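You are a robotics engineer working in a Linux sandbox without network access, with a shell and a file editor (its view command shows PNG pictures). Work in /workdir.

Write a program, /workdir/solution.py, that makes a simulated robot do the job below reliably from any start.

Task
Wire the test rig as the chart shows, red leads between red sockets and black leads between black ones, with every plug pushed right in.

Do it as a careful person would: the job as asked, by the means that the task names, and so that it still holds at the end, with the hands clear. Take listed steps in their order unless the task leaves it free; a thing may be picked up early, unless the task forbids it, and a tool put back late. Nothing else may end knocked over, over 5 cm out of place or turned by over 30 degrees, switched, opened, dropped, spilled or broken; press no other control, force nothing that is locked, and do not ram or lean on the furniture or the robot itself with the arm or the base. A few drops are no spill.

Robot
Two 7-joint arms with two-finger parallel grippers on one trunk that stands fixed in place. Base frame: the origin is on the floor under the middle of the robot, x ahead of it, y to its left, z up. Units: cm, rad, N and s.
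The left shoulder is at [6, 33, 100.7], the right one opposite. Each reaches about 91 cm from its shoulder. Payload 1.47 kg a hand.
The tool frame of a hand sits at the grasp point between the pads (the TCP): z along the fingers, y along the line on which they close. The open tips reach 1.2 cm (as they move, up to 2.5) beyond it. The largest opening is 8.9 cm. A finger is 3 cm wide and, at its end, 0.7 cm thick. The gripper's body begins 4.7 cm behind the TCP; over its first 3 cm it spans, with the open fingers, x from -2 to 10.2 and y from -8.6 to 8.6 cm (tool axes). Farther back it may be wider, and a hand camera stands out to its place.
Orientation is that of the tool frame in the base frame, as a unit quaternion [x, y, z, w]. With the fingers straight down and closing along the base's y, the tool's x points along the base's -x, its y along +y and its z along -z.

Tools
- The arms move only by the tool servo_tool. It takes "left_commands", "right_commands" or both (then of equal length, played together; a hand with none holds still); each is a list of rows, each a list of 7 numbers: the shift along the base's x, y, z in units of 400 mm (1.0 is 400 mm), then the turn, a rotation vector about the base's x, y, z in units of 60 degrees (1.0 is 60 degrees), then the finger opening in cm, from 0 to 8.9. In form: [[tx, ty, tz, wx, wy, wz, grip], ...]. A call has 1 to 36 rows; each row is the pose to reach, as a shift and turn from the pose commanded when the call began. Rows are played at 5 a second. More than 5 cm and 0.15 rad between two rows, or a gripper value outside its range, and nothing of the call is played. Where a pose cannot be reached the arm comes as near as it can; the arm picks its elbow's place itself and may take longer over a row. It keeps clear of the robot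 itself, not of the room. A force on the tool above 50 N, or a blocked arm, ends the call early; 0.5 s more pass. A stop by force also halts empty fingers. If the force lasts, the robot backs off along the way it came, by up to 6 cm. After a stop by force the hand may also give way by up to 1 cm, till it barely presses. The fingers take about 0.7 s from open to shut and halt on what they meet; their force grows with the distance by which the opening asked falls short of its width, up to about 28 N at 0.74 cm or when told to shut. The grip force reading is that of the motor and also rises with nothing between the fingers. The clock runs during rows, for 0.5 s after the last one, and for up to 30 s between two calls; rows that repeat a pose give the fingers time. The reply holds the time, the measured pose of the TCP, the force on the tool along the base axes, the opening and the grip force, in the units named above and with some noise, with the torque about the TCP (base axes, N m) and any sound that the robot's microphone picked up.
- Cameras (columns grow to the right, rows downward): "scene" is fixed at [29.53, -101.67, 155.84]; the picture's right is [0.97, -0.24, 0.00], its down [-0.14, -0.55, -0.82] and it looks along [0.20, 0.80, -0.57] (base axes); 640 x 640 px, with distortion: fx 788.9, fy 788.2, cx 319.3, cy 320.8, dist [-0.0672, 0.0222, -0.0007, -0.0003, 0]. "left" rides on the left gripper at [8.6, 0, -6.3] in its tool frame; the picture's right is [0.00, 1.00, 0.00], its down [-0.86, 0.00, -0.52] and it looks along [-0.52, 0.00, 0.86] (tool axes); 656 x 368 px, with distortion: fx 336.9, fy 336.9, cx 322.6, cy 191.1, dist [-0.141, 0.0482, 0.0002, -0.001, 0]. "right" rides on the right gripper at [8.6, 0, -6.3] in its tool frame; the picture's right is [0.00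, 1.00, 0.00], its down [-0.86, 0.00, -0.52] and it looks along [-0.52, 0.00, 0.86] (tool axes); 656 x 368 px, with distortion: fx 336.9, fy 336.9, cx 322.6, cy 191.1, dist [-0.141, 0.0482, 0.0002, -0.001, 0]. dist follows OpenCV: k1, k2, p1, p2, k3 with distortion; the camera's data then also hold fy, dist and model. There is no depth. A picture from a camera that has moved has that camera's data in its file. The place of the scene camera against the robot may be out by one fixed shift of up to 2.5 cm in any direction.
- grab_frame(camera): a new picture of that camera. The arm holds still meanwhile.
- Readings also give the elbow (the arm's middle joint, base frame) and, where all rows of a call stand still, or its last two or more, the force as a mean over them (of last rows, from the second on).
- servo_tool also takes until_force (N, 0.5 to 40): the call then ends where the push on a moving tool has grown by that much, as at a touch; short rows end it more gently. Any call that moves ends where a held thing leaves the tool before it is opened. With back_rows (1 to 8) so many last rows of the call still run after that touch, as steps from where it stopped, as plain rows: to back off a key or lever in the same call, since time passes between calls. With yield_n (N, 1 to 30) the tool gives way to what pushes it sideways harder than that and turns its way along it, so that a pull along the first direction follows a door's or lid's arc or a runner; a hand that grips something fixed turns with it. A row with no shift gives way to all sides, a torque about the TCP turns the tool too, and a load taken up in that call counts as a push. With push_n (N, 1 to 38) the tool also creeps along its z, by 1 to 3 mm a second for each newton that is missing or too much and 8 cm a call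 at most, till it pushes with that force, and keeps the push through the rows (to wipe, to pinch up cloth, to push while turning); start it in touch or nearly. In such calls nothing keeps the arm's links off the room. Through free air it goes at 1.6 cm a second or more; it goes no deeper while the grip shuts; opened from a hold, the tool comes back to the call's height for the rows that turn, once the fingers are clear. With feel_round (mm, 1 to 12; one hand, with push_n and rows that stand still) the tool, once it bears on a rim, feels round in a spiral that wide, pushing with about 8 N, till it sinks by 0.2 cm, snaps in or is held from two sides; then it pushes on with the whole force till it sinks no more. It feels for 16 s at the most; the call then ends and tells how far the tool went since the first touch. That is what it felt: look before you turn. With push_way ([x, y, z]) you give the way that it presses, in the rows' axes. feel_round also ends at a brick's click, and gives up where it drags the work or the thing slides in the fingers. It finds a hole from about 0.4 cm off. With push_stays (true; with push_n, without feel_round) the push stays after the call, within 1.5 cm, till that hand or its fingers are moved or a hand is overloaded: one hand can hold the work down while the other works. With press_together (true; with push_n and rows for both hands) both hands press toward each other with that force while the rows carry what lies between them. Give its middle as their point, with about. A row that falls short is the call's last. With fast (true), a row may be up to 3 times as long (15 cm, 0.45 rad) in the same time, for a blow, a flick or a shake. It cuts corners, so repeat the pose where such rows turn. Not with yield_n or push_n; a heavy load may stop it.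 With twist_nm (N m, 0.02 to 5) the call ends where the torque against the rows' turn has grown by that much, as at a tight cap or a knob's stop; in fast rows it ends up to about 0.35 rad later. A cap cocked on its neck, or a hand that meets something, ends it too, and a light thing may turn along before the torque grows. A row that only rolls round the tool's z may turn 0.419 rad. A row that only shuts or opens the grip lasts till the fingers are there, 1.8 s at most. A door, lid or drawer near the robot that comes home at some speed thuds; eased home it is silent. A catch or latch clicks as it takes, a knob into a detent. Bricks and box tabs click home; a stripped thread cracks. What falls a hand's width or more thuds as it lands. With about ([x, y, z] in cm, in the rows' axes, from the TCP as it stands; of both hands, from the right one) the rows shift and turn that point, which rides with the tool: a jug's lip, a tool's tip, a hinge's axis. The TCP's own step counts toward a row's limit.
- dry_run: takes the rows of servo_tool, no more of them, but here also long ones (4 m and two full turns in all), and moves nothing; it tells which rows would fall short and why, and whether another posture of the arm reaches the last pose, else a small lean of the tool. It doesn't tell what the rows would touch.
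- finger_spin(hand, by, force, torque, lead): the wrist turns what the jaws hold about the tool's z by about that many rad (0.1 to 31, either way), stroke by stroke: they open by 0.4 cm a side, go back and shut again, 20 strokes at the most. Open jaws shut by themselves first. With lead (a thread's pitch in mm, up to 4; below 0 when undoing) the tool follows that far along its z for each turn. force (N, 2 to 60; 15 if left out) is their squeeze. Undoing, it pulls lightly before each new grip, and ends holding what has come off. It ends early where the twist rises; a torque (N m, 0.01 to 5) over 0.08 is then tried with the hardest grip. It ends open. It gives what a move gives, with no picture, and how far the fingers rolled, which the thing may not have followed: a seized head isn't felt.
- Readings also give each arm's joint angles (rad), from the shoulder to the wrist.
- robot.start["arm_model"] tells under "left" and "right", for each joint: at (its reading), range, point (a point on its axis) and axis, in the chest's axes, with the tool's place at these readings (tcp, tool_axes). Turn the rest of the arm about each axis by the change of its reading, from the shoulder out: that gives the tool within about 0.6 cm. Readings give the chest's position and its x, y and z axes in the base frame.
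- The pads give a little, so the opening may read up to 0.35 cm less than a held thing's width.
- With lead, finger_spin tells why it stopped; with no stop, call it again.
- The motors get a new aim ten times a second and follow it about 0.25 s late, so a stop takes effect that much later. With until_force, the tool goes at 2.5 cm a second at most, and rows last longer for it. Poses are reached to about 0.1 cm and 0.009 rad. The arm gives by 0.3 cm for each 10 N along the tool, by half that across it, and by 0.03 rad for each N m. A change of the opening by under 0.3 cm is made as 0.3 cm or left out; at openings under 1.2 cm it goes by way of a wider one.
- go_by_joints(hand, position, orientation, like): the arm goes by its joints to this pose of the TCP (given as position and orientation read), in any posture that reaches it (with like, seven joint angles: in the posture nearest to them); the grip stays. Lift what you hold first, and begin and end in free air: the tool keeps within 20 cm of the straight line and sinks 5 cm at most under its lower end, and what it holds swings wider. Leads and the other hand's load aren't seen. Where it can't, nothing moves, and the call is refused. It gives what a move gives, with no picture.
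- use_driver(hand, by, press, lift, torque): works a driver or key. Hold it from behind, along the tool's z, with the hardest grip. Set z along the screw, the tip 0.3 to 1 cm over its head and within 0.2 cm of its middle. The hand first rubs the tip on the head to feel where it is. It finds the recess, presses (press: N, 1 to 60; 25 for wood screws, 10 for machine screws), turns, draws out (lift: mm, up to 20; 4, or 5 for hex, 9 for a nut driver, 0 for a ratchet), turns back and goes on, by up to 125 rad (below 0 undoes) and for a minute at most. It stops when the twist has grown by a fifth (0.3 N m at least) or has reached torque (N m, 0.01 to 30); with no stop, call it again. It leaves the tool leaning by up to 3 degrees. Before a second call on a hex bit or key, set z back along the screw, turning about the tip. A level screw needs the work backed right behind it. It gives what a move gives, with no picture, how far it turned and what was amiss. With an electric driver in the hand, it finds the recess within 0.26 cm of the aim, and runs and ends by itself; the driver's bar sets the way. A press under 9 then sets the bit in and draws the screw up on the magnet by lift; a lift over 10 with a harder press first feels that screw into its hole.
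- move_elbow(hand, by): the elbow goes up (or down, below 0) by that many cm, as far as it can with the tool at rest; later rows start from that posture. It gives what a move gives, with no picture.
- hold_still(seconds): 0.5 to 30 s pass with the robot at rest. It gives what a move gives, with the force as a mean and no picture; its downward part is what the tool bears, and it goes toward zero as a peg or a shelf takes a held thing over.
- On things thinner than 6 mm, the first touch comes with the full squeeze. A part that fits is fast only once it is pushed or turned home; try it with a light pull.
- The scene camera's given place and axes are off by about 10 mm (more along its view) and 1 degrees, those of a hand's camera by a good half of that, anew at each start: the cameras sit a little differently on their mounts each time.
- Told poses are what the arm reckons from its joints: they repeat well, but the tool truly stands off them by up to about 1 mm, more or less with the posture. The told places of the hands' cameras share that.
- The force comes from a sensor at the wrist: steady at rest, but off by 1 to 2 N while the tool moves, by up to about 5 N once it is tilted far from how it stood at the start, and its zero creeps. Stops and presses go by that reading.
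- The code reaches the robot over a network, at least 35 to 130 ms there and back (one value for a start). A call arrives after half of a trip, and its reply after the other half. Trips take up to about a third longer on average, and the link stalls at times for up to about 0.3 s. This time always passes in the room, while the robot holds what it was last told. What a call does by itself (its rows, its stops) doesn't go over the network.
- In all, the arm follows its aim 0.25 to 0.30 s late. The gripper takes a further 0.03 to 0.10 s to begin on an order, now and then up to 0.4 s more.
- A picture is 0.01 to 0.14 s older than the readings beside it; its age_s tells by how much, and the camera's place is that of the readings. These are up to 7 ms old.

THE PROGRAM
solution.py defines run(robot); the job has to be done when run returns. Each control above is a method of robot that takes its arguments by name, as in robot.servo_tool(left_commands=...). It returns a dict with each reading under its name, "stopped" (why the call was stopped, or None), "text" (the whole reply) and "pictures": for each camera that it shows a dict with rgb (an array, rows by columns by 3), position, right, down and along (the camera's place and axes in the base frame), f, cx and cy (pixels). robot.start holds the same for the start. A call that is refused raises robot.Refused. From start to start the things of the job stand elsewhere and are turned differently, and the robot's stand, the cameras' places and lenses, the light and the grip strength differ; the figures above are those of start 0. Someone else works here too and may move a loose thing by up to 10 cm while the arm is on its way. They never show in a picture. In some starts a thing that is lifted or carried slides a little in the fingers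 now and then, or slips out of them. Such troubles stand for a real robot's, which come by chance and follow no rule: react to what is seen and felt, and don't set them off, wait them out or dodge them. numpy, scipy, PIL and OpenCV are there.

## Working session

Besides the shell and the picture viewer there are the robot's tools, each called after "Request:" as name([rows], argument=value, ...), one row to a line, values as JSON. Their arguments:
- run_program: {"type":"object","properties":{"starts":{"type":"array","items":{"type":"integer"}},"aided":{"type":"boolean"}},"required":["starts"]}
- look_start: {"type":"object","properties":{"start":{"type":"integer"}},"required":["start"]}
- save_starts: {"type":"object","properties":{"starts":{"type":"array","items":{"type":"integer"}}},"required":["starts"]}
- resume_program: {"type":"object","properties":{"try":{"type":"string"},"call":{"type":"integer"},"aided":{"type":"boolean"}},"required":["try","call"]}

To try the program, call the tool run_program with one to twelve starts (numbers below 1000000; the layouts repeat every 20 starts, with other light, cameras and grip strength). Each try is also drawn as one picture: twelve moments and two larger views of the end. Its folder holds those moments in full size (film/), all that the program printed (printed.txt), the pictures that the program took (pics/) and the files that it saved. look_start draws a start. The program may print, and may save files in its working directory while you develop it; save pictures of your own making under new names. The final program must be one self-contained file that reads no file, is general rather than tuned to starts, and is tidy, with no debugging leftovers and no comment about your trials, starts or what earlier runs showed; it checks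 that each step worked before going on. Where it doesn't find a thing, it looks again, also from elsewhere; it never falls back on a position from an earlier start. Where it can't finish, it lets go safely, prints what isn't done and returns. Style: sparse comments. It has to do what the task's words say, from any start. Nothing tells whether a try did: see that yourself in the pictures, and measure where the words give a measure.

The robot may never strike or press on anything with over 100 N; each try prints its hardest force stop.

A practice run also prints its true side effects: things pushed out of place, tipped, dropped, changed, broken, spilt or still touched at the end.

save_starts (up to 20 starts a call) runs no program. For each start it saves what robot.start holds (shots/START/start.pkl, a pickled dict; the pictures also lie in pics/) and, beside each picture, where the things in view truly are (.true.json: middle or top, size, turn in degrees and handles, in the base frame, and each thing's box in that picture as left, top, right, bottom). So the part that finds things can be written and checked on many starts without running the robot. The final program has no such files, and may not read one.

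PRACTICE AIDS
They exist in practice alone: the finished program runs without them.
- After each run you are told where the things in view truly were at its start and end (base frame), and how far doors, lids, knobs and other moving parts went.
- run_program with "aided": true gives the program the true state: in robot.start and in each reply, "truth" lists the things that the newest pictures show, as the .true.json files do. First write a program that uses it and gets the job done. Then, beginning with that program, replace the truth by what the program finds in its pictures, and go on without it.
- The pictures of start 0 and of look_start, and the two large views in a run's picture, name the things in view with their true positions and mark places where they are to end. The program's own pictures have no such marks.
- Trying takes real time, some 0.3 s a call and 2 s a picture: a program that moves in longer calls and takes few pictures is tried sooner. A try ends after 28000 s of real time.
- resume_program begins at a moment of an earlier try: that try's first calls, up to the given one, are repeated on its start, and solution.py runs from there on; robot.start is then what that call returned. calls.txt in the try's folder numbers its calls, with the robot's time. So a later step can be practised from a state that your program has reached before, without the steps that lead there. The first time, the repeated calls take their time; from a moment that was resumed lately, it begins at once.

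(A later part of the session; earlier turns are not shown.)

```bash
cd /workdir && cat src/50_world.py src/55_leads.py
```

```text
# ---------------------------------------------------------------- the rig and the room

# Each unit: its ports, its top's extent about them (back, front, left, right) and its height.
UNITS = ((PORTS[:1], (10.6, 3.4, 14.3, 5.5), 6.3),
         (PORTS[1:4], (8.6, 3.4, 13.3, 13.5), 5.8),
         (PORTS[4:], (13.6, 3.4, 13.3, 14.6), 7.8))
NOMINAL_BENCH = 74.0


class Unit:
    """One box of the rig. Its frame lies in its top, amid its sockets."""
    CELL, MARGIN = 0.15, 80

    def __init__(self, ports, extent, height, sockets):
        keys = list(itertools.product(ports, COLOURS))
        places = np.array([sockets[key] for key in keys])
        back, front, left, right = extent
        self.low, self.high = np.array([-front, -right, -height]), np.array([back, left, 0.0])
        side = places[0] - places[-1]
        self.put(places.mean(0), np.arctan2(-side[0], side[1]))
        self.local = dict(zip(keys, (places - self.middle) @ self.axes * [1, 1, 0]))
        self.pattern = None

    def put(self, middle, yaw):
        self.middle, self.yaw, self.axes = middle, yaw, turn(yaw * UP)

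    def sockets(self):
        return {key: self.middle + self.axes @ place for key, place in self.local.items()}

    def top_view(self, views):
        """The fine detail in the plane of the top, seen from straight above."""
        rim = self.CELL * self.MARGIN
        grid = level_grid(self.low[0] - rim, self.high[0] + rim, self.low[1] - rim, self.high[1] + rim, 0, self.CELL)
        points = self.middle + grid @ self.axes.T
        total, weight = np.zeros((2,) + grid.shape[:2], np.float32)
        for view in views:
            seen = (view.sample(view.free, points) > 0.99).astype(np.float32)
            level = np.log(view.sample(view.rgb[..., 1].astype(np.float32), points) + 20)
            around = cv2.GaussianBlur(level * seen, (0, 0), 4) / (cv2.GaussianBlur(seen, (0, 0), 4) + 1e-4)
            seen *= (30 / np.maximum(norm(points - view.p), 20)) ** 4
            total += seen * np.clip(cv2.GaussianBlur(level, (0, 0), 0.7) - around, -0.4, 0.4)
            weight += seen
        return total / (weight + 0.05)

    def learn(self, views):
        self.pattern = self.top_view(views)[self.MARGIN:-self.MARGIN, self.MARGIN:-self.MARGIN].copy()

    def track(self, views):
        """Find the top's print again; True if the unit has moved."""
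        image, m = self.top_view(views), self.MARGIN
        image += np.random.default_rng(0).normal(0, 0.01, image.shape).astype(np.float32)
        pivot = tuple(float(m - self.low[k] / self.CELL) for k in (1, 0))

        def match(angle):
            turned = cv2.warpAffine(image, cv2.getRotationMatrix2D(pivot, -np.degrees(angle), 1), image.shape[::-1])
            return cv2.matchTemplate(turned, self.pattern, cv2.TM_CCOEFF_NORMED)

        angle = max(np.arange(-0.54, 0.55, 0.03), key=lambda a: match(a).max())
        angle = max(angle + np.arange(-0.024, 0.025, 0.006), key=lambda a: match(a).max())
        scores, here = match(angle), match(0)[m - 1:m + 2, m - 1:m + 2].max()
        shift = np.r_[np.array(np.unravel_index(scores.argmax(), scores.shape)) - m, 0] * self.CELL
        dev("track", self, scores.max(), here, shift, angle)
        if scores.max() < max(0.42, here + 0.25):
            return False
        self.put(self.middle + turn((self.yaw + angle) * UP) @ shift, self.yaw + angle)
        return True


class World:
    def __init__(self):
        self.bench, self.wall, self.row = NOMINAL_BENCH, 200.0, 55.0
        self.chart_x, self.front = 200.0, 0.0
        self.units, self.sockets, self.filled = [], {}, set()
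        self.arches = np.zeros((0, 3))

    def set_rig(self, sockets, views):
        self.units = [Unit(*shape, sockets) for shape in UNITS]
        for box in self.units:
            box.learn(views)
            self.sockets.update(box.sockets())
        self.bench = float(np.mean([box.middle[2] + box.low[2] for box in self.units]))
        self.row = self.units[1].middle[0]
        self.chart_x, self.front = self.row + 12, self.row - 21

    def track(self, views, units):
        """Follow those of the units that have moved; True if there are any."""
        moved = [box for box in units if box.track(views)]
        for box in moved:
            self.sockets.update(box.sockets())
        return bool(moved)

    def unit_of(self, key):
        return next(box for box in self.units if key in box.local)

    def socket_under(self, plug):
        """The place of the socket that a plug stands in, if any."""
        for place in self.sockets.values():
            if plug.axis[2] < -0.9 and norm((plug.centre - place)[:2]) < 0.7 and 0.8 < plug.centre[2] - place[2] < 3.0:
                return place
        return None

    @property
    def plugged(self):
        return [self.sockets[key] for key in sorted(self.filled)]

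    def rig_distance(self, points):
        d = np.full(points.shape[:-1], 99.0)
        for box in self.units:
            d = np.minimum(d, box_distance((points - box.middle) @ box.axes, box.low, box.high))
        return d

    def bench_distance(self, points):
        return np.maximum(points[..., 2] - self.bench, self.row - 27 - points[..., 0])

    def upright_distance(self, points):
        """To the wall, the chart, the robot's mast and the seated plugs."""
        x, y, z = points[..., 0], points[..., 1], points[..., 2]
        chart = np.maximum(0.9 * (self.chart_x - x) + 0.4 * (z - self.bench), z - self.bench - 32)
        d = np.minimum(np.minimum(self.wall - y, np.hypot(x + 9, y) - 4), chart)
        for place in self.plugged:
            d = np.minimum(d, segment_distance(points, place, place + 4 * UP) - BARREL_R)
        return d

    def cord_distance(self, points):
        """To the cords that stand up from the sockets."""
        rising = [place + z * UP for place in self.plugged for z in (4, 7)]
        if not rising:
            return np.full(points.shape[:-1], 20.0)
        return np.minimum(cKDTree(np.r_[self.arches, rising]).query(points, distance_upper_bound=20)[0], 20)

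    def dark_sides(self, view):
        """The pixels that show the black sides of the amplifier and the crossover."""
        mask = np.zeros(view.rgb.shape[:2], np.uint8)
        steps = np.linspace(0, 1, 12)[:, None]
        for box in self.units[:2]:
            (x0, y0, z0), (x1, y1, _) = box.low, box.high
            rim = box.middle + np.array([[x0, y0, 0], [x0, y1, 0], [x1, y1, 0], [x1, y0, 0]]) @ box.axes.T
            for a, b in zip(rim, np.roll(rim, -1, 0)):
                if np.dot(np.cross(UP, b - a), view.p - a) > -3:
                    top = a + steps * (b - a)
                    uv = view.project(np.array([top, top + z0 * UP]))[0]
                    for i in range(len(steps) - 1):
                        quad = np.r_[uv[0, i:i + 2], uv[1, i:i + 2][::-1]]
                        if quad.min() > -900:
                            cv2.fillPoly(mask, [quad.round().astype(np.int32)], 1)
        return mask

    def hidden(self, eye, points):
        """Whether a unit stands between the eye and each point."""
        out = np.zeros(points.shape[:-1], bool)
        for box in self.units:
            o, d = (eye - box.middle) @ box.axes, (points - eye) @ box.axes
            d = np.where(np.abs(d) < 1e-6, 1e-6, d)
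            t0, t1 = (box.low - o) / d, (box.high - 0.25 - o) / d
            enter = np.minimum(t0, t1).max(-1)
            out |= (enter < np.maximum(t0, t1).min(-1)) & (enter > 0) & (enter < 1)
        return out


def find_wall(views, world):
    """Where the bench's wood gives way to the wall at its left end."""
    out = world.sockets["OUT", "red"]
    cell, start = 0.25, out[1] + 8
    grid = level_grid(out[0] - 21, out[0] - 7, start, start + 24, world.bench, cell)
    edges = []
    for view in views:
        seen = view.sample(view.free, grid) > 0.99
        rgb = view.sample(view.rgb, grid).astype(float) + 8
        warmth = np.ma.median(np.ma.array(np.log(rgb[..., 0] / rgb[..., 2]), mask=~seen), 0).filled(0)
        steps = [(np.median(warmth[i - 10:i]) - np.median(warmth[i:i + 10]) + warmth[i - 1] - warmth[i + 1])
                 * (seen[:, i - 10:i + 10].mean(0).min() > 0.4) for i in range(10, len(warmth) - 10)]
        if max(steps) > 0.15:
            edges.append(start + cell * (10 + int(np.argmax(steps))))
    return float(np.median(edges)) if edges else None


# ---------------------------------------------------------------- plugs and leads

CORD_LENGTH, CORD_STEP = 40.0, 0.8


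class Plug:
    def __init__(self, colour, centre, axis, score=1.0):
        self.colour, self.centre, self.axis, self.score = colour, centre, axis, score
        self.port, self.mate, self.surety, self.cord, self.under = None, None, 0.0, None, set()

    @property
    def tail(self):
        return self.centre - self.axis * (BARREL_L / 2 + SLEEVE_L)

    @property
    def tip(self):
        return self.centre + self.axis * (BARREL_L / 2 + PIN_L)

    def refine(self, near, eye, bench):
        """Take in a fit made from close by, which tells little of the distance; False if it is not this plug."""
        ray, offset = unit(self.centre - eye), near.centre - self.centre
        aside, agreement = offset - ray * (offset @ ray), near.axis @ self.axis
        plain = near.score > 0.5 and norm(offset) < 1.3 and agreement > 0.93
        shaded = near.score > 0.38 and self.score > 0.85 and norm(aside) < 0.6 and agreement > 0.88
        if not (plain or shaded):
            return False
        trust = np.clip((near.score - 0.4) / 0.3, 0, 1)
        centre, axis = self.centre + trust * (0.25 * offset + 0.75 * aside), unit(trust * near.axis + 0.5 * self.axis)
        lowest = bench + BARREL_R
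        if abs(self.centre[2] - lowest + 0.05) < 0.3 and abs(self.axis[2]) < 0.12 and ray[2] < -0.5:
            centre, axis = centre + ray * (lowest - centre[2]) / ray[2], unit(axis * [1, 1, 0])
        self.centre, self.axis = centre, axis
        return True


def disc(radius):
    size = 2 * int(round(radius)) + 1
    return cv2.getStructuringElement(cv2.MORPH_ELLIPSE, (size, size))


def add_maps(view, world):
    """How red, black and golden each pixel is, and where each colour could be told at all."""
    if hasattr(view, "cord_map"):
        return
    rgb = cv2.GaussianBlur(view.rgb.astype(np.float32), (0, 0), 0.7)
    scale = view.scale = view.focal[0] * abs(view.R[2, 2]) ** 0.5 / (view.p[2] - world.bench - 1)
    tint = redness(rgb)
    red = np.clip((tint - np.clip(np.median(tint), 0, 0.12) - 0.08) / 0.24, 0, 1)
    level = np.log(rgb.max(-1) + 10)
    around = cv2.morphologyEx(cv2.GaussianBlur(level, (0, 0), 1), cv2.MORPH_CLOSE, disc(1.5 * scale))
    not_red = 1 - np.clip(2 * red, 0, 1)
    black = np.clip((around - level - 0.15) / 0.6, 0, 1) * not_red
    matt = cv2.morphologyEx(level, cv2.MORPH_OPEN, disc(max(1, 0.17 * scale)))
    solid = np.clip((around - matt - 0.2) / 0.45, 0, 1) * not_red
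    yellow = (rgb[..., 1] - rgb[..., 2]) / (rgb[..., 1] + rgb[..., 2] + 16)
    gold = np.clip((yellow - cv2.morphologyEx(yellow, cv2.MORPH_OPEN, disc(0.6 * scale)) - 0.03) / 0.12, 0, 1)
    lit = np.clip((around - np.percentile(around, 60) + 1.15) / 0.3, 0, 1).astype(np.float32)
    lit = cv2.erode(lit, disc(0.15 * scale))
    view.cord_map = {"red": cv2.GaussianBlur(red, (0, 0), 0.09 * scale),
                     "black": cv2.GaussianBlur(black, (0, 0), 0.09 * scale)}
    view.plug_map = {"red": cv2.GaussianBlur(np.clip(1.3 * red, 0, 1), (0, 0), 0.07 * scale),
                     "black": cv2.GaussianBlur(solid, (0, 0), 0.07 * scale)}
    view.thick_map = {c: cv2.GaussianBlur(view.plug_map[c], (0, 0), 0.45 * scale) for c in COLOURS}
    view.gold_map = cv2.GaussianBlur(gold * not_red, (0, 0), 0.08 * scale)
    clear = 1 - cv2.dilate(world.dark_sides(view), disc(0.2 * scale)).astype(np.float32)
    view.open_map = {"red": view.free, "black": view.free * clear * np.maximum(lit, np.clip(2 * black, 0, 1))}


def visibility(view, world, colour, points):
    return view.sample(view.open_map[colour], points) * ~world.hidden(view.p, points)


def plug_fit(view, colour, centres, axes, band):
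    """How well plugs at these poses explain the picture, about 1 at best."""
    ray = unit(centres - view.p)
    slant = np.abs((ray * axes).sum(-1, keepdims=True))
    side = unit(np.cross(ray, axes))
    along = np.cross(side, ray)
    upright = np.sqrt(1 - np.minimum(slant, 1) ** 2)
    half = BARREL_L / 2 * upright
    end = half + 0.75 * BARREL_R * slant
    one = np.ones_like(half)

    def mean(image, u, w):
        return view.sample(image, centres[:, None] + u[..., None] * along[:, None]
                           + (w * one)[..., None] * side[:, None]).mean(1)

    image = view.plug_map[colour]
    flank_u, flank_w = half * np.repeat([-0.85, -0.4, 0, 0.4, 0.85], 2), np.tile([-1, 1], 5)
    flanks = mean(image, flank_u, flank_w * (BARREL_R - band)) - mean(image, flank_u, flank_w * (BARREL_R + band))
    nose_w, back_w = np.array([-0.4, 0.4]), np.array([-0.5, 0.5])
    nose = mean(image, np.tile(end - band, 2), nose_w) - mean(image, np.tile(end + band, 2), nose_w * 1.15)
    back = mean(image, np.tile(band - end, 2), back_w) - mean(image, np.tile(-end - band, 2), back_w * 1.2)
    sleeve = mean(image, -half - upright * np.array([0.5, 1.0, 1.5]), np.zeros(3))
    pin_u = half + upright * np.array([0.5, 0.8, 1.1, 1.4])
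    pin = mean(view.gold_map, pin_u, np.zeros(4)) - 0.4 * mean(image, pin_u, np.zeros(4))
    return 0.45 * flanks + 0.15 * nose + 0.1 * back + 0.12 * sleeve + 0.25 * pin


def fit_plug(views, world, colour, centre, axis=None, reach=0.5):
    """The plug that best explains the views near a place; None if too few of them see it."""
    ring = centre + np.r_[np.zeros((1, 3)), 1.2 * np.eye(3)[:2], -1.2 * np.eye(3)[:2]]
    weights = np.array([visibility(view, world, colour, ring).mean() ** 2 * view.scale ** 0.5 for view in views])
    order = [i for i in np.argsort(-weights)[:5] if weights[i] > 0.3 * views[i].scale ** 0.5]
    if len(order) < 2:
        return None
    random = np.random.default_rng(1)

    def score(C, A, band):
        fits = np.array([plug_fit(views[i], colour, C, A, band) for i in order])
        sunk = np.maximum(world.bench + 0.5 - C[:, 2] + 1.2 * np.abs(A[:, 2]), 0)
        return weights[order] @ fits / weights[order].sum() - 0.3 * sunk - 0.02 * np.abs(A[:, 2])

    count = 700
    C = centre + random.normal(size=(count, 3)) * reach * [0.6, 0.6, 0.5]
    A = unit(random.normal(size=(count, 3)) * [1, 1, 0.6] if axis is None
             else axis + 0.25 * random.normal(size=(count, 3)))
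    for spread, band in ((0.3, 0.3), (0.22, 0.28), (0.16, 0.25), (0.12, 0.22), (0.08, 0.2), (0.05, 0.2), (0.035, 0.2)):
        best = np.argsort(-score(C, A, band))[:24 if spread > 0.1 else 10]
        pick = np.r_[best, random.choice(best, 240)]
        noise = random.normal(size=(2, len(pick), 3)) * (np.arange(len(pick)) >= len(best))[:, None]
        C, A = C[pick] + spread * noise[0], unit(A[pick] + 0.7 * spread * noise[1])
    scores = score(C, A, 0.2)
    best = np.argsort(-scores)[:20]
    best = best[A[best] @ A[best[0]] > 0.9]
    return Plug(colour, C[best].mean(0), unit(A[best].mean(0)), float(scores.max()))


def find_plugs(views, world, colour):
    """Loose plugs of one colour, the clearest first."""
    row = np.array(list(world.sockets.values()))
    heights = world.bench + np.arange(0.6, 13, 0.3)
    seeds = []
    for view in views:
        thick = view.thick_map[colour] * view.open_map[colour]
        peaks = np.argwhere((thick > 0.52) & (thick == ndimage.maximum_filter(thick, int(1.5 * view.scale))))
        if not len(peaks):
            continue
        rays = view.rays(peaks[:, ::-1])
        rays = rays[rays[:, 2] < -0.4]
        points = view.p + rays[:, None] * ((heights - view.p[2]) / rays[:, 2:])[..., None]
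        others = [v for v in views if v is not view]
        seen = np.array([visibility(v, world, colour, points) for v in others])
        value = np.array([v.sample(v.thick_map[colour], points) for v in others])
        agree = (seen * value).sum(0) / (seen.sum(0) + 0.25) - 0.004 * (heights - world.bench)
        x, y, gap = points[..., 0], points[..., 1], world.rig_distance(points)
        agree[(gap < 0.35) | ((gap > 9) & (heights > world.bench + 4)) | (y > world.wall - 1)
              | (y < row[:, 1].min() - 16) | (x > world.chart_x - 2) | (x < world.front - 7)] = 0
        seeds += [(agree[i].max(), points[i, agree[i].argmax()]) for i in range(len(points))]
    tried, plugs = [], []
    for strength, place in sorted(seeds, key=lambda seed: -seed[0]):
        near_socket = (norm((row - place)[:, :2]) < 1.1) & (place[2] - row[:, 2] < 0.5)
        seated = any(segment_distance(place, s, s + 3.5 * UP) < 1.3 for s in world.plugged)
        if strength < 0.42 or near_socket.any() or seated or any(norm(place - p) < 1.1 for p in tried):
            continue
        tried.append(place)
        plug = fit_plug(views, world, colour, place)
        if not plug or plug.score < 0.5 or any(norm(plug.centre - s - 1.4 * UP) < 1.3 for s in world.plugged):
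            continue
        socket = world.socket_under(plug)
        if socket is not None:
            plugs.append(Plug(colour, np.r_[socket[:2], plug.centre[2]], -UP, plug.score))
        elif (world.rig_distance(np.array([plug.tail, plug.centre, plug.tip])) > [-0.1, 0.3, -0.4]).all():
            plugs.append(plug)
    kept = []
    for plug in sorted(plugs, key=lambda p: -p.score):
        if all(segment_distance(plug.centre, k.tail, k.tip) > 1.05 for k in kept):
            kept.append(plug)
    return kept


def trace(views, world, start, ends, width=160):
    """Follow the cord from a plug. Returns the best (score, path) to each end reached, and the best open path."""
    colour, shortest = start.colour, CORD_LENGTH - (9 if start.port else 4)
    cone = np.array([(0, 0)] + [(a, b + a * 9) for a in (0.11, 0.25, 0.45, 0.8)
                                for b in np.arange(8) * np.pi / 4])
    bend, spin = cone.T
    paths, heads, totals = start.tail[None, None], -start.axis[None], np.zeros(1)
    arrivals, open_best = {}, (-np.inf, None)
    for n in range(1, int((CORD_LENGTH + 3.5) / CORD_STEP) + 1):
        u, v = across(heads)
        ways = (heads[:, None] * np.cos(bend)[:, None] + np.sin(bend)[:, None]
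                * (u[:, None] * np.cos(spin)[:, None] + v[:, None] * np.sin(spin)[:, None]))
        points = paths[:, -1, None] + CORD_STEP * ways
        seen = np.array([visibility(view, world, colour, points) for view in views])
        value = np.array([view.sample(view.cord_map[colour], points) for view in views])
        gain = ((seen * value).sum(0) + 0.1) / (seen.sum(0) + 0.3) - 0.45
        buried = np.maximum(0.12 - np.minimum(points[..., 2] - world.bench + 3 * (points[..., 0] < world.front),
                                              world.rig_distance(points)), 0)
        # A cord turns in a tight hairpin over a seated plug.
        stiffness = np.full((len(paths), 1), 1.6)
        for place in world.plugged:
            stiffness[norm(paths[:, -1] - place - 6.5 * UP) < 3.5] = 0.5
        score = totals[:, None] + gain - stiffness * bend ** 2 - 2 * buried - 0.5 * (points[..., 2] > world.bench + 19)
        order = np.argsort(-score.ravel())[:8 * width]
        parent, child = np.divmod(order, len(cone))
        points, ways, score = points[parent, child], ways[parent, child], score[parent, child]
        if n > 4:
            earlier = paths[parent, :-3]
            gaps = norm(earlier - points[:, None])
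            nearest = gaps.argmin(1)
            tangent = unit(paths[parent, nearest + 1] - paths[parent, nearest])
            score = score - 0.9 * (gaps.min(1) < 0.55) * (np.abs((tangent * ways).sum(1)) > 0.85)
        order = np.argsort(-score)
        cells = np.c_[np.round(points[order] / [0.25, 0.25, 0.35]), np.round(ways[order] * 2.5)]
        order = order[np.sort(np.unique(cells, axis=0, return_index=True)[1])]
        # No one place may fill the beam, or a fork's other branch is lost.
        zone = np.unique(np.round(points[order] / 2.0), axis=0, return_inverse=True)[1].ravel()
        rank = np.array([np.cumsum(zone == z) * (zone == z) for z in range(zone.max() + 1)]).sum(0)
        order = order[rank <= 28][:width]
        paths = np.concatenate([paths[parent[order]], points[order, None]], 1)
        heads, totals = ways[order], score[order]
        if totals[0] > open_best[0]:
            open_best = (totals[0], paths[0])
        if n * CORD_STEP >= shortest:
            for end in ends:
                miss = norm(paths[:, -1] - end.tail)
                fit = np.where((miss < 1.1) & (heads @ end.axis > 0.5), totals / n - 0.02 * miss, -np.inf)
                if fit.max() > arrivals.get(end, (-np.inf,))[0]:
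                    arrivals[end] = (float(fit.max()), paths[fit.argmax()])
    return arrivals, open_best[1]
```

```bash
cd /workdir && cat src/57_pairing.py src/60_arm.py
```

```text
def support(views, world, colour, path):
    """The share of a cord's path that the views bear out, of what they can see of it."""
    seen = np.array([visibility(view, world, colour, path) for view in views])
    value = np.array([view.sample(view.cord_map[colour], path) for view in views])
    clear = seen.sum(0) > 1.5
    return float(np.mean((seen * value).sum(0)[clear] / seen.sum(0)[clear] > 0.3)) if clear.sum() > 3 else 1.0


def best_pairs(ends, weights):
    """The pairing of some of the ends with the greatest total weight."""
    if len(ends) < 2:
        return 0.0, []
    first, rest = ends[0], ends[1:]
    best = best_pairs(rest, weights)
    for other in rest:
        weight = weights.get(frozenset((first, other)), 0)
        if weight > 0:
            total, pairs = best_pairs([end for end in rest if end is not other], weights)
            if total + weight > best[0]:
                best = (total + weight, pairs + [(first, other)])
    return best


def lies_over(views, world, red, black):
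    """Where two cords cross on the bench: above 0 if the red one is on top, below 0 if the black one is."""
    fine = [np.array([np.interp(np.arange(0, len(cord) - 1, 0.125), np.arange(len(cord)), column)
                      for column in cord.T]).T for cord in (red, black)]
    gaps = cKDTree(fine[1][:, :2]).query(fine[0][:, :2])[0]
    votes = 0
    for i in np.flatnonzero((gaps < 0.15) & (gaps == ndimage.minimum_filter1d(gaps, 25))):
        piece = fine[0][max(i - 14, 0):i + 15]
        side = unit(np.cross(piece[-1] - piece[0], UP))
        band = piece[:, None] + np.linspace(-0.35, 0.35, 7)[:, None] * side
        dips = []
        for view in views:
            if visibility(view, world, "red", piece).min() > 0.9:
                rgb = view.sample(view.rgb, band).astype(float)
                glow = (rgb[..., 0] - rgb[..., 1]).max(1)
                dips.append(glow.min() / max(np.percentile(glow, 70), 1))
        if dips:
            dev("crossing", piece[len(piece) // 2], np.array(dips))
            votes += 1 if np.median(dips) > 0.6 else -1
    return votes


class Leads:
    """What is known of the plugs of one colour, and of which two share a cord."""

    def __init__(self, colour, world):
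        self.colour, self.world = colour, world
        self.loose, self.seated = [], {}

    def open_ends(self):
        return [plug for port, plug in self.seated.items() if PARTNER[port] not in self.seated]

    def free_leads(self):
        """The plugs of each lead that has no end in a socket."""
        groups = []
        for plug in self.loose:
            if plug.mate is None:
                groups.append([plug])
            elif plug.mate.port is None and [plug.mate, plug] not in groups:
                groups.append([plug, plug.mate])
        return groups

    def forget(self, plug):
        self.loose = [other for other in self.loose if other is not plug]

    def seat(self, plug, port):
        self.forget(plug)
        plug.port, plug.cord, self.seated[port] = port, None, plug
        self.world.filled.add((port, self.colour))

    def unseat(self, plug):
        self.world.filled.remove((plug.port, self.colour))
        del self.seated[plug.port]

    def in_sight(self, views, point):
        return sum(visibility(view, self.world, self.colour, point[None])[0] for view in views) > 1.5

    def is_empty(self, views, socket):
        """Whether at least two slanting views show the bare top where a plug in this socket would be."""
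        covered = []
        for view in views:
            side = unit(np.cross(view.p - socket, UP))
            barrel = socket + np.array([z * UP + w * side for z in (1.5, 1.9, 2.3, 2.7) for w in (-0.4, 0, 0.4)])
            if unit(view.p - socket)[2] < 0.9 and norm(view.p - socket) < 48 and view.sample(view.free, barrel).min() > 0.99:
                maps = [*view.plug_map.values(), *view.cord_map.values()]
                covered.append(np.max([view.sample(image, barrel) for image in maps], 0).mean())
        dev("covered", self.colour, covered)
        return len(covered) >= 2 and max(covered) < 0.4

    def update(self, views):
        for port, plug in list(self.seated.items()):
            socket = self.world.sockets[port, self.colour]
            plug.centre, plug.axis = socket + BARREL_L / 2 * UP, -UP
            if self.is_empty(views, socket):
                print(f"The {self.colour} plug is no longer in {port}.")
                self.unseat(plug)
        most = len(PORTS) + 3 - len(self.seated)
        fresh = [plug for plug in find_plugs(views, self.world, self.colour) if plug.score > 0.55][:most]
        kept = []
        for old in self.loose:
            same = [new for new in fresh if norm(new.centre - old.centre) < 1.2 and new.axis @ old.axis > 0.85]
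            sight = sum(visibility(view, self.world, self.colour, np.array([old.tail, old.tip])).min() > 0.9
                        and norm(view.p - old.centre) < 46 for view in views)
            if same:
                fresh.remove(same[0])
                if sight >= 2 or same[0].score > old.score:
                    old.centre, old.axis, old.score = same[0].centre, same[0].axis, same[0].score
            if same or sight < 2:
                kept.append(old)
        self.loose = sorted(kept + fresh, key=lambda plug: -plug.score)[:most]
        self.pair(views, fresh)
        for a, b in CHART:
            if a in self.seated and b in self.seated:
                self.follow_arch(views, self.seated[a], self.seated[b])

    def follow_arch(self, views, a, b):
        """Trace the cord of a finished lead, from both ends where it can't be followed all the way."""
        ends = [end for end in (a, b) if self.in_sight(views, end.tail)]
        if all(end.cord is not None and support(views, self.world, self.colour, end.cord) > 0.8 for end in ends):
            return
        for end in ends:
            other = b if end is a else a
            arrivals, end.cord = trace(views, self.world, end, [other] + self.loose)
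            dev("arch", end, other, arrivals)
            if other in arrivals:
                end.cord, other.cord = arrivals[other][1], arrivals[other][1][::-1]
                return

    def pair(self, views, fresh):
        ends = self.open_ends() + self.loose
        weights, cords = {}, {}
        for a, b in itertools.combinations(ends, 2):
            gap = norm(a.tail - b.tail)
            if gap < CORD_LENGTH + 3 and not (a.port and b.port):
                weight = sum(np.clip((plug.score - 0.65) * 5, -0.6, 0.4) for plug in (a, b))
                side_by_side = gap < 6.5 and a.axis @ b.axis > 0.8 and a.centre[2] < self.world.bench + 2
                weight += 0.8 * side_by_side + 0.5 * (a.mate is b) * min(a.surety, 4)
                weights[frozenset((a, b))] = weight + 0.6 * (b in fresh and a.mate is not None and a.mate not in ends)
        for plug in ends:
            if plug.cord is not None and plug.mate in ends and support(views, self.world, self.colour, plug.cord) > 0.8:
                continue
            if not self.in_sight(views, plug.tail):
                continue
            arrivals, cords[plug] = trace(views, self.world, plug, [end for end in ends if end is not plug])
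            for end, (fit, path) in arrivals.items():
                if fit > 0.12 and frozenset((plug, end)) in weights:
                    weights[frozenset((plug, end))] += 1.5 + 3 * fit
                    cords[plug, end] = path
        total, pairs = best_pairs(ends, weights)
        for plug in ends:
            plug.mate, plug.surety, plug.cord = None, 0.0, cords.get(plug, plug.cord)
        for a, b in pairs:
            a.mate, b.mate = b, a
            a.surety = b.surety = total - best_pairs(ends, {**weights, frozenset((a, b)): 0})[0]
            for one, other in ((a, b), (b, a)):
                if (one, other) in cords:
                    one.cord, other.cord = cords[one, other], cords[one, other][::-1]
        self.loose = [plug for plug in self.loose if plug.mate is not None or plug.score > 0.66]


# ---------------------------------------------------------------- the held plug

def fit_held(view, pose, centre, axis):
    """The held plug's centre and axis in the tool frame, from the edges seen between the fingers.

    Its distance from the camera can't be seen and is kept. Also returns how clear the edges were.
    """
    p, R = pose
    image = np.log(cv2.GaussianBlur(view.rgb.astype(np.float32), (0, 0), 0.6) + 12)
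    eye, side = (view.p - p) @ R, np.eye(3)[1]
    tip = centre + axis * (BARREL_L / 2 + PIN_L)
    ray = unit(tip - eye)
    down = np.cross(ray, side)

    def edges(shift, tilt, lateral):
        a = turn(tilt[:, None] * side) @ axis
        c = tip + shift[:, None] * down + lateral[:, None] * side - a * (BARREL_L / 2 + PIN_L)
        near = np.cross(a, side)

        def contrast(along, rims, across_way):
            """Rims are (toward the camera, sideways); across_way is (down, sideways) for each."""
            rims, across_way = np.array(rims), np.array(across_way)
            points = (c + along * a)[:, None] + rims[:, :1] * near[:, None] + rims[:, 1:] * side
            gap = 0.045 * (across_way[:, :1] * down + across_way[:, 1:] * side)
            lower, upper = (view.project(p + (points + way * gap) @ R.T)[0] for way in (1, -1))
            return ((lookup(image, lower) - lookup(image, upper)) * view.inside(lower, 0)[..., None]).mean(1)

        def arc(radius, angles):
            return ([[radius * np.cos(t), radius * np.sin(t)] for t in angles],
                    [[np.cos(t), 0.85 * np.sin(t)] for t in angles])

        front = contrast(BARREL_L / 2, *arc(BARREL_R, (-0.9, -0.7, -0.5, 0.5, 0.7, 0.9)))
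        rear = contrast(-BARREL_L / 2, *arc(BARREL_R, (-0.7, -0.45, -0.2, 0, 0.2, 0.45, 0.7)))
        pin = contrast(BARREL_L / 2 + PIN_L - 0.1, *arc(PIN_R - 0.03, (-1.5, -0.9, -0.3, 0.3, 0.9, 1.5)))
        clear = np.sqrt(1.2 * np.tanh(np.maximum(np.c_[front[:, 1:].mean(1), -rear[:, 0], pin[:, 2]], 0) / 1.2))
        # The barrel's side is smooth, so an edge across it speaks against the pose.
        rough = np.max([np.abs(contrast(along, *arc(BARREL_R, (-0.4, 0, 0.4)))).max(1)
                        for along in np.arange(-1.1, 1.15, 0.14)], 0)
        return clear.sum(1) - 1.5 * rough - 0.8 * tilt ** 2 - 0.15 * shift ** 2 - 2 * lateral ** 2, c, a, clear

    best = np.zeros(3)
    for spans, counts in (((1.4, 0.45, 0.12), (95, 31, 3)), ((0.05, 0.04, 0.08), (9, 9, 9))):
        grid = np.meshgrid(*[middle + np.linspace(-s, s, n) for middle, s, n in zip(best, spans, counts)])
        grid = np.array([g.ravel() for g in grid])
        score, centres, axes, clear = edges(*grid)
        i = int(score.argmax())
        best = grid[:, i]
    return centres[i], axes[i], clear[i]


def find_hole(view, socket, reach=0.6):
    """The socket's hole, a dark spot in a bright ring, near where it should be; and how clear it is."""
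    if not view.inside(view.project(socket)[0], 8):
        return socket, 0.0
    level = np.log(view.rgb[..., 1].astype(np.float32) + 12)
    grid = level_grid(-reach, reach, -reach, reach, 0, 0.025).reshape(-1, 3) + socket
    spokes = np.array([heading(t) for t in np.arange(12) * np.pi / 6])
    hole, ring, cap = (view.sample(level, grid[:, None] + r * spokes) for r in (0.1, 0.28, 0.48))
    score = np.sort(ring - 0.7 * hole - 0.3 * cap, 1)[:, :9].mean(1)
    score[~view.inside(view.project(grid)[0], 7)] = 0
    return grid[score.argmax()], float(score.max())


# ---------------------------------------------------------------- moving

class Trouble(Exception):
    """A step that did not work; the job takes another look and tries again."""


class Missing(Trouble):
    """Something was not found; the next look is taken from elsewhere."""


class Arm:
    def __init__(self, job, hand):
        self.job, self.hand, self.world = job, hand, job.world
        start = job.robot.start
        self.kin = Kinematics(start["arm_model"][hand], np.array(start["chest position"], float))
        self.mount = np.zeros(6)
        self.grip = float(np.clip(self.read("gripper_width"), 0, WIDE))
        self.other, self.parked, self.mishaps, self.bad_postures = None, self.q, 0, []

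    def read(self, name):
        return np.array(self.job.readings[f"{self.hand}_{name}"], float)

    @property
    def q(self):
        return self.read("joint angles")

    @property
    def pose(self):
        return self.read("position"), Rotation.from_quat(self.read("orientation")).as_matrix()

    @property
    def width(self):
        return float(self.read("gripper_width"))

    def look(self):
        picture = self.job.call("grab_frame", camera=self.hand)["pictures"][self.hand]
        return View(picture, self.mount, self.hand, self.width)

    def clearance(self, Q, planning=False):
        """For each posture, the room left round the links, round the hand, and to standing cords.

        In planning, the other arm is taken to be parked and the fingers to be nearly shut.
        """
        balls = self.kin.balls(Q.reshape(-1, 7), RELEASE if planning else self.grip)
        over_bench = self.world.bench_distance(balls) + np.where(np.arange(len(BALL_RADII)) < LINKS, -1.5, 0.4)
        room = np.min([self.world.upright_distance(balls), self.world.rig_distance(balls), over_bench], 0)
        for arm, girth in ((self, 6.5), (self.other, 12.5 if self.hand == "right" else 7.5)):
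            post = segment_distance(balls[:, 8:], arm.kin.shoulder - 30 * UP, arm.kin.shoulder + 3 * UP)
            room[:, 8:] = np.minimum(room[:, 8:], post - girth)
        theirs = cKDTree(self.other.kin.balls(self.other.parked if planning else self.other.q, WIDE)[0, :LINKS + 5])
        room = np.minimum(room, theirs.query(balls, distance_upper_bound=30)[0] - 7.5) - BALL_RADII
        bulky = slice(9, LINKS + len(BODY_BALLS) + 4)
        cords = self.world.cord_distance(balls[:, bulky]) - BALL_RADII[bulky]
        return [part.min(1).reshape(Q.shape[:-1]) for part in (room[:, :LINKS], room[:, LINKS:], cords)]

    def comfort(self, Q):
        """A cost that grows near joint limits and obstacles."""
        return 6 * np.maximum(0.55 - self.kin.margin(Q), 0) + 0.35 * np.maximum(5 - self.clearance(Q)[0], 0)

    def postures(self, p, R, planning=False):
        """Clear postures that reach the pose."""
        Q, ok = self.kin.solve(np.r_[self.q[None], self.kin.seeds(p)], p, R)
        for bad in self.bad_postures:
            ok &= np.abs(Q - bad).max(1) > 0.4
        Q = Q[ok & (self.kin.margin(Q) > 0.15)]
        if not len(Q):
            return Q
        links, hand, _ = self.clearance(Q, planning)
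        elbow = self.kin.forward(Q)[2][:, 3]
        Q = Q[(links > 1.2) & (hand > 0.3) & (elbow[:, 2] > self.kin.shoulder[2] + 3)]
        return Q[[i for i in range(len(Q)) if not (np.abs(Q[:i] - Q[i]).max(1) < 0.25).any()]]

    def rows(self, poses):
        p0, R0 = self.pose
        rows, last = [], np.zeros(3)
        for p, R in poses:
            w = turn_between(R0, R)
            last = min((w, w - 2 * np.pi * unit(w)), key=lambda option: norm(option - last))
            rows.append([*map(float, np.r_[(p - p0) / 40, last / (np.pi / 3)]), self.grip])
        return {f"{self.hand}_commands": rows}

    def can_follow(self, waypoints):
        """Ask the controller whether it would reach all of a path."""
        for size in np.arange(1, 6, 0.5):
            poses = interpolate([self.pose] + waypoints, 5 * size, 0.2 * size)
            if len(poses) <= 36:
                break
        try:
            return "fall short" not in self.job.robot.dry_run(**self.rows(poses))["text"]
        except self.job.robot.Refused:
            return True

    def play(self, poses, grip=None, **options):
        """Go through the poses; the reason is returned if the move was stopped."""
        if grip is not None:
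            self.grip = float(grip)
        for first in range(0, len(poses), 36):
            some = poses[first:first + 36]
            try:
                reply = self.job.call("servo_tool", **self.rows(some), **options)
            except self.job.robot.Refused as refusal:
                return str(refusal)
            if reply["stopped"]:
                return reply["stopped"]
            if norm(some[-1][0] - self.pose[0]) > 1.5:
                return "the arm fell short"
        return None

    def move(self, p, R=None, grip=None, step=3.0, **options):
        goal = (np.array(p, float), self.pose[1] if R is None else R)
        return self.play(interpolate([self.pose, goal], step), grip, **options)

    def feel_through(self, waypoints, force=5.0):
        """Go through waypoints and stop at a touch. Legs are short, since the force's zero drifts with tilt."""
        for p, R in interpolate([self.pose] + list(waypoints), 40.0, 0.7):
            stopped = self.move(p, R, step=1.5, until_force=force)
            if stopped:
                return stopped
        return None

    def get_clear(self):
        """Raise the hand from among the plugs and cords, trying other ways out where it meets something."""
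        for attempt in range(8):
            p, R = self.pose
            rise = self.world.bench + 17 - self.kin.balls(self.q, self.grip)[0, LINKS:, 2].min()
            if rise < 1.5:
                return
            asides = [0 * UP, -3 * R[:, 2], -4 * AHEAD, 3 * R[:, 1], -3 * R[:, 1], -8 * AHEAD, 2 * R[:, 2]]
            routes = [[(p + aside, R), (p + aside + rise * UP, R)] for aside in asides]
            safe = [route for route in routes if self.end_of(interpolate([self.pose] + route)) is not None] or routes
            if self.feel_through(safe[attempt % len(safe)]):
                self.move(self.pose[0] + 2 * unit(p - self.pose[0]), until_force=5)

    def set_grip(self, grip):
        if grip != self.grip:
            self.play([self.pose], grip)

    def end_of(self, poses, hand_room=0.3):
        """The posture in which the tool path would end; None if it can't be followed safely."""
        path, ok = self.kin.follow(self.q[None], [p for p, _ in poses], [R for _, R in poses])
        path = np.r_[self.q[None], path[:, 0]]
        links, hand, cords = self.clearance(path)
        margin = self.kin.margin(path)
        if (ok[0] and margin.min() > min(0.12, margin[0] - 0.02) and links.min() > min(1.0, links[0] - 0.2)
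                and hand.min() > min(hand_room, hand[0] - 0.2) and cords.min() > min(0.5, cords[[0, -1]].min() - 1)):
            return path[-1]
        return None

    def joint_route(self, goal):
        """Joint waypoints to a posture that keep the hand well over the bench; None if none is found."""
        def rooms(Q):
            height = self.kin.balls(Q, self.grip)[:, LINKS:, 2] - self.world.bench
            return np.array([part.min() for part in self.clearance(Q)] + [height.min()])

        def clear(a, b):
            return (rooms(np.linspace(a, b, int(np.abs(b - a).max() / 0.08) + 2)) > need).all()

        ends = np.array([self.q, goal])
        need = np.minimum([1.5, 3.0, 1.5, 20.0], rooms(ends) - [0.3, 0.3, 0.5, 1.0])
        if clear(*ends):
            return ends
        random = np.random.default_rng(0)
        for spread in np.linspace(0.1, 0.8, 250):
            via = np.clip(ends.mean(0) + spread * random.normal(size=7), self.kin.low + 0.3, self.kin.high - 0.3)
            if (rooms(via[None]) > need).all() and clear(ends[0], via) and clear(via, ends[1]):
                return np.array([ends[0], via, ends[1]])
        return None

    def hop(self, q):
        p, R = (x[0] for x in self.kin.forward(q)[:2])
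        try:
            return not self.job.call("go_by_joints", hand=self.hand, position=p.tolist(), like=q.tolist(),
                                     orientation=Rotation.from_matrix(R).as_quat().tolist())["stopped"]
        except self.job.robot.Refused:
            return False

    def take_posture(self, goal):
        """Go to a posture in short hops, and plan anew where the controller takes another one on the way."""
        for _ in range(3):
            route = self.joint_route(goal)
            if route is None:
                break
            hops = []
            for a, b in zip(route[:-1], route[1:]):
                count = int(np.max(np.abs(b - a) / [1.1, 0.8, 1.1, 0.8, 1.2, 1.0, 3.2])) + 1
                hops += list(np.linspace(a, b, count + 1)[1:])
            for q in hops:
                if not self.hop(q):
                    return False
                if q is hops[-1]:
                    return True
                if np.abs(self.q - q).max() > 0.3:
                    break
        return False

    def go(self, poses):
        """Bring the empty hand to the handiest of some poses in free air; False if it reaches none."""
        lines = []
        for rank, (p, R) in enumerate(poses):
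            angle = norm(turn_between(self.pose[1], R))
            if angle < 2.0:
                line = interpolate([self.pose, (p, R)], 4.0, 0.13)
                end = self.end_of(line, 2.5)
                if end is not None:
                    lines.append((self.comfort(end[None])[0] + 0.4 * angle + 0.12 * rank, line))
        lines.sort(key=lambda option: option[0])
        if lines and lines[0][0] < 1.8:
            return self.play(lines[0][1]) is None
        found = [(rank, q) for rank, (p, R) in enumerate(poses) for q in self.postures(p, R)]
        if found:
            ranks, Q = map(np.array, zip(*found))
            cost = (self.comfort(Q) + 0.4 * norm(Q - self.q) + 0.12 * ranks
                    + 0.5 * np.abs(Q[:, 4]) + 0.3 * np.abs(Q[:, 2]))
            start = self.q
            if any(self.take_posture(q) for q in Q[np.argsort(cost)[:3]]):
                return True
            if np.abs(self.q - start).max() > 0.02:
                return False
        return bool(lines) and self.play(lines[0][1]) is None

    def look_from(self, eye, target, yaws=(0, 0.4, -0.4, 0.8, -0.8, 1.3, -1.3)):
        """A picture of `target` from `eye`, its top toward one of the yaws; None if out of reach."""
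        eye = np.array(eye, float)
        along = unit(np.asarray(target, float) - eye)
        rotations = [frame(along, np.cross(along, heading(yaw))) @ CAMERA_AXES.T for yaw in yaws]
        return self.look() if self.go([(eye - R @ CAMERA_PLACE, R) for R in rotations]) else None

    def park(self):
        """Hold the hand high over the shoulder, out of the other arm's way."""
        p = self.kin.shoulder + [38, -1 if self.hand == "left" else -8, 36]
        poses = [(p, turn(roll * ahead) @ frame(ahead, UP)) for ahead in [unit([1, 0, -0.6])] for roll in (0, 0.8, -0.8)]
        if norm(self.pose[0] - p) > 2 and self.go(poses):
            self.parked = self.q
```

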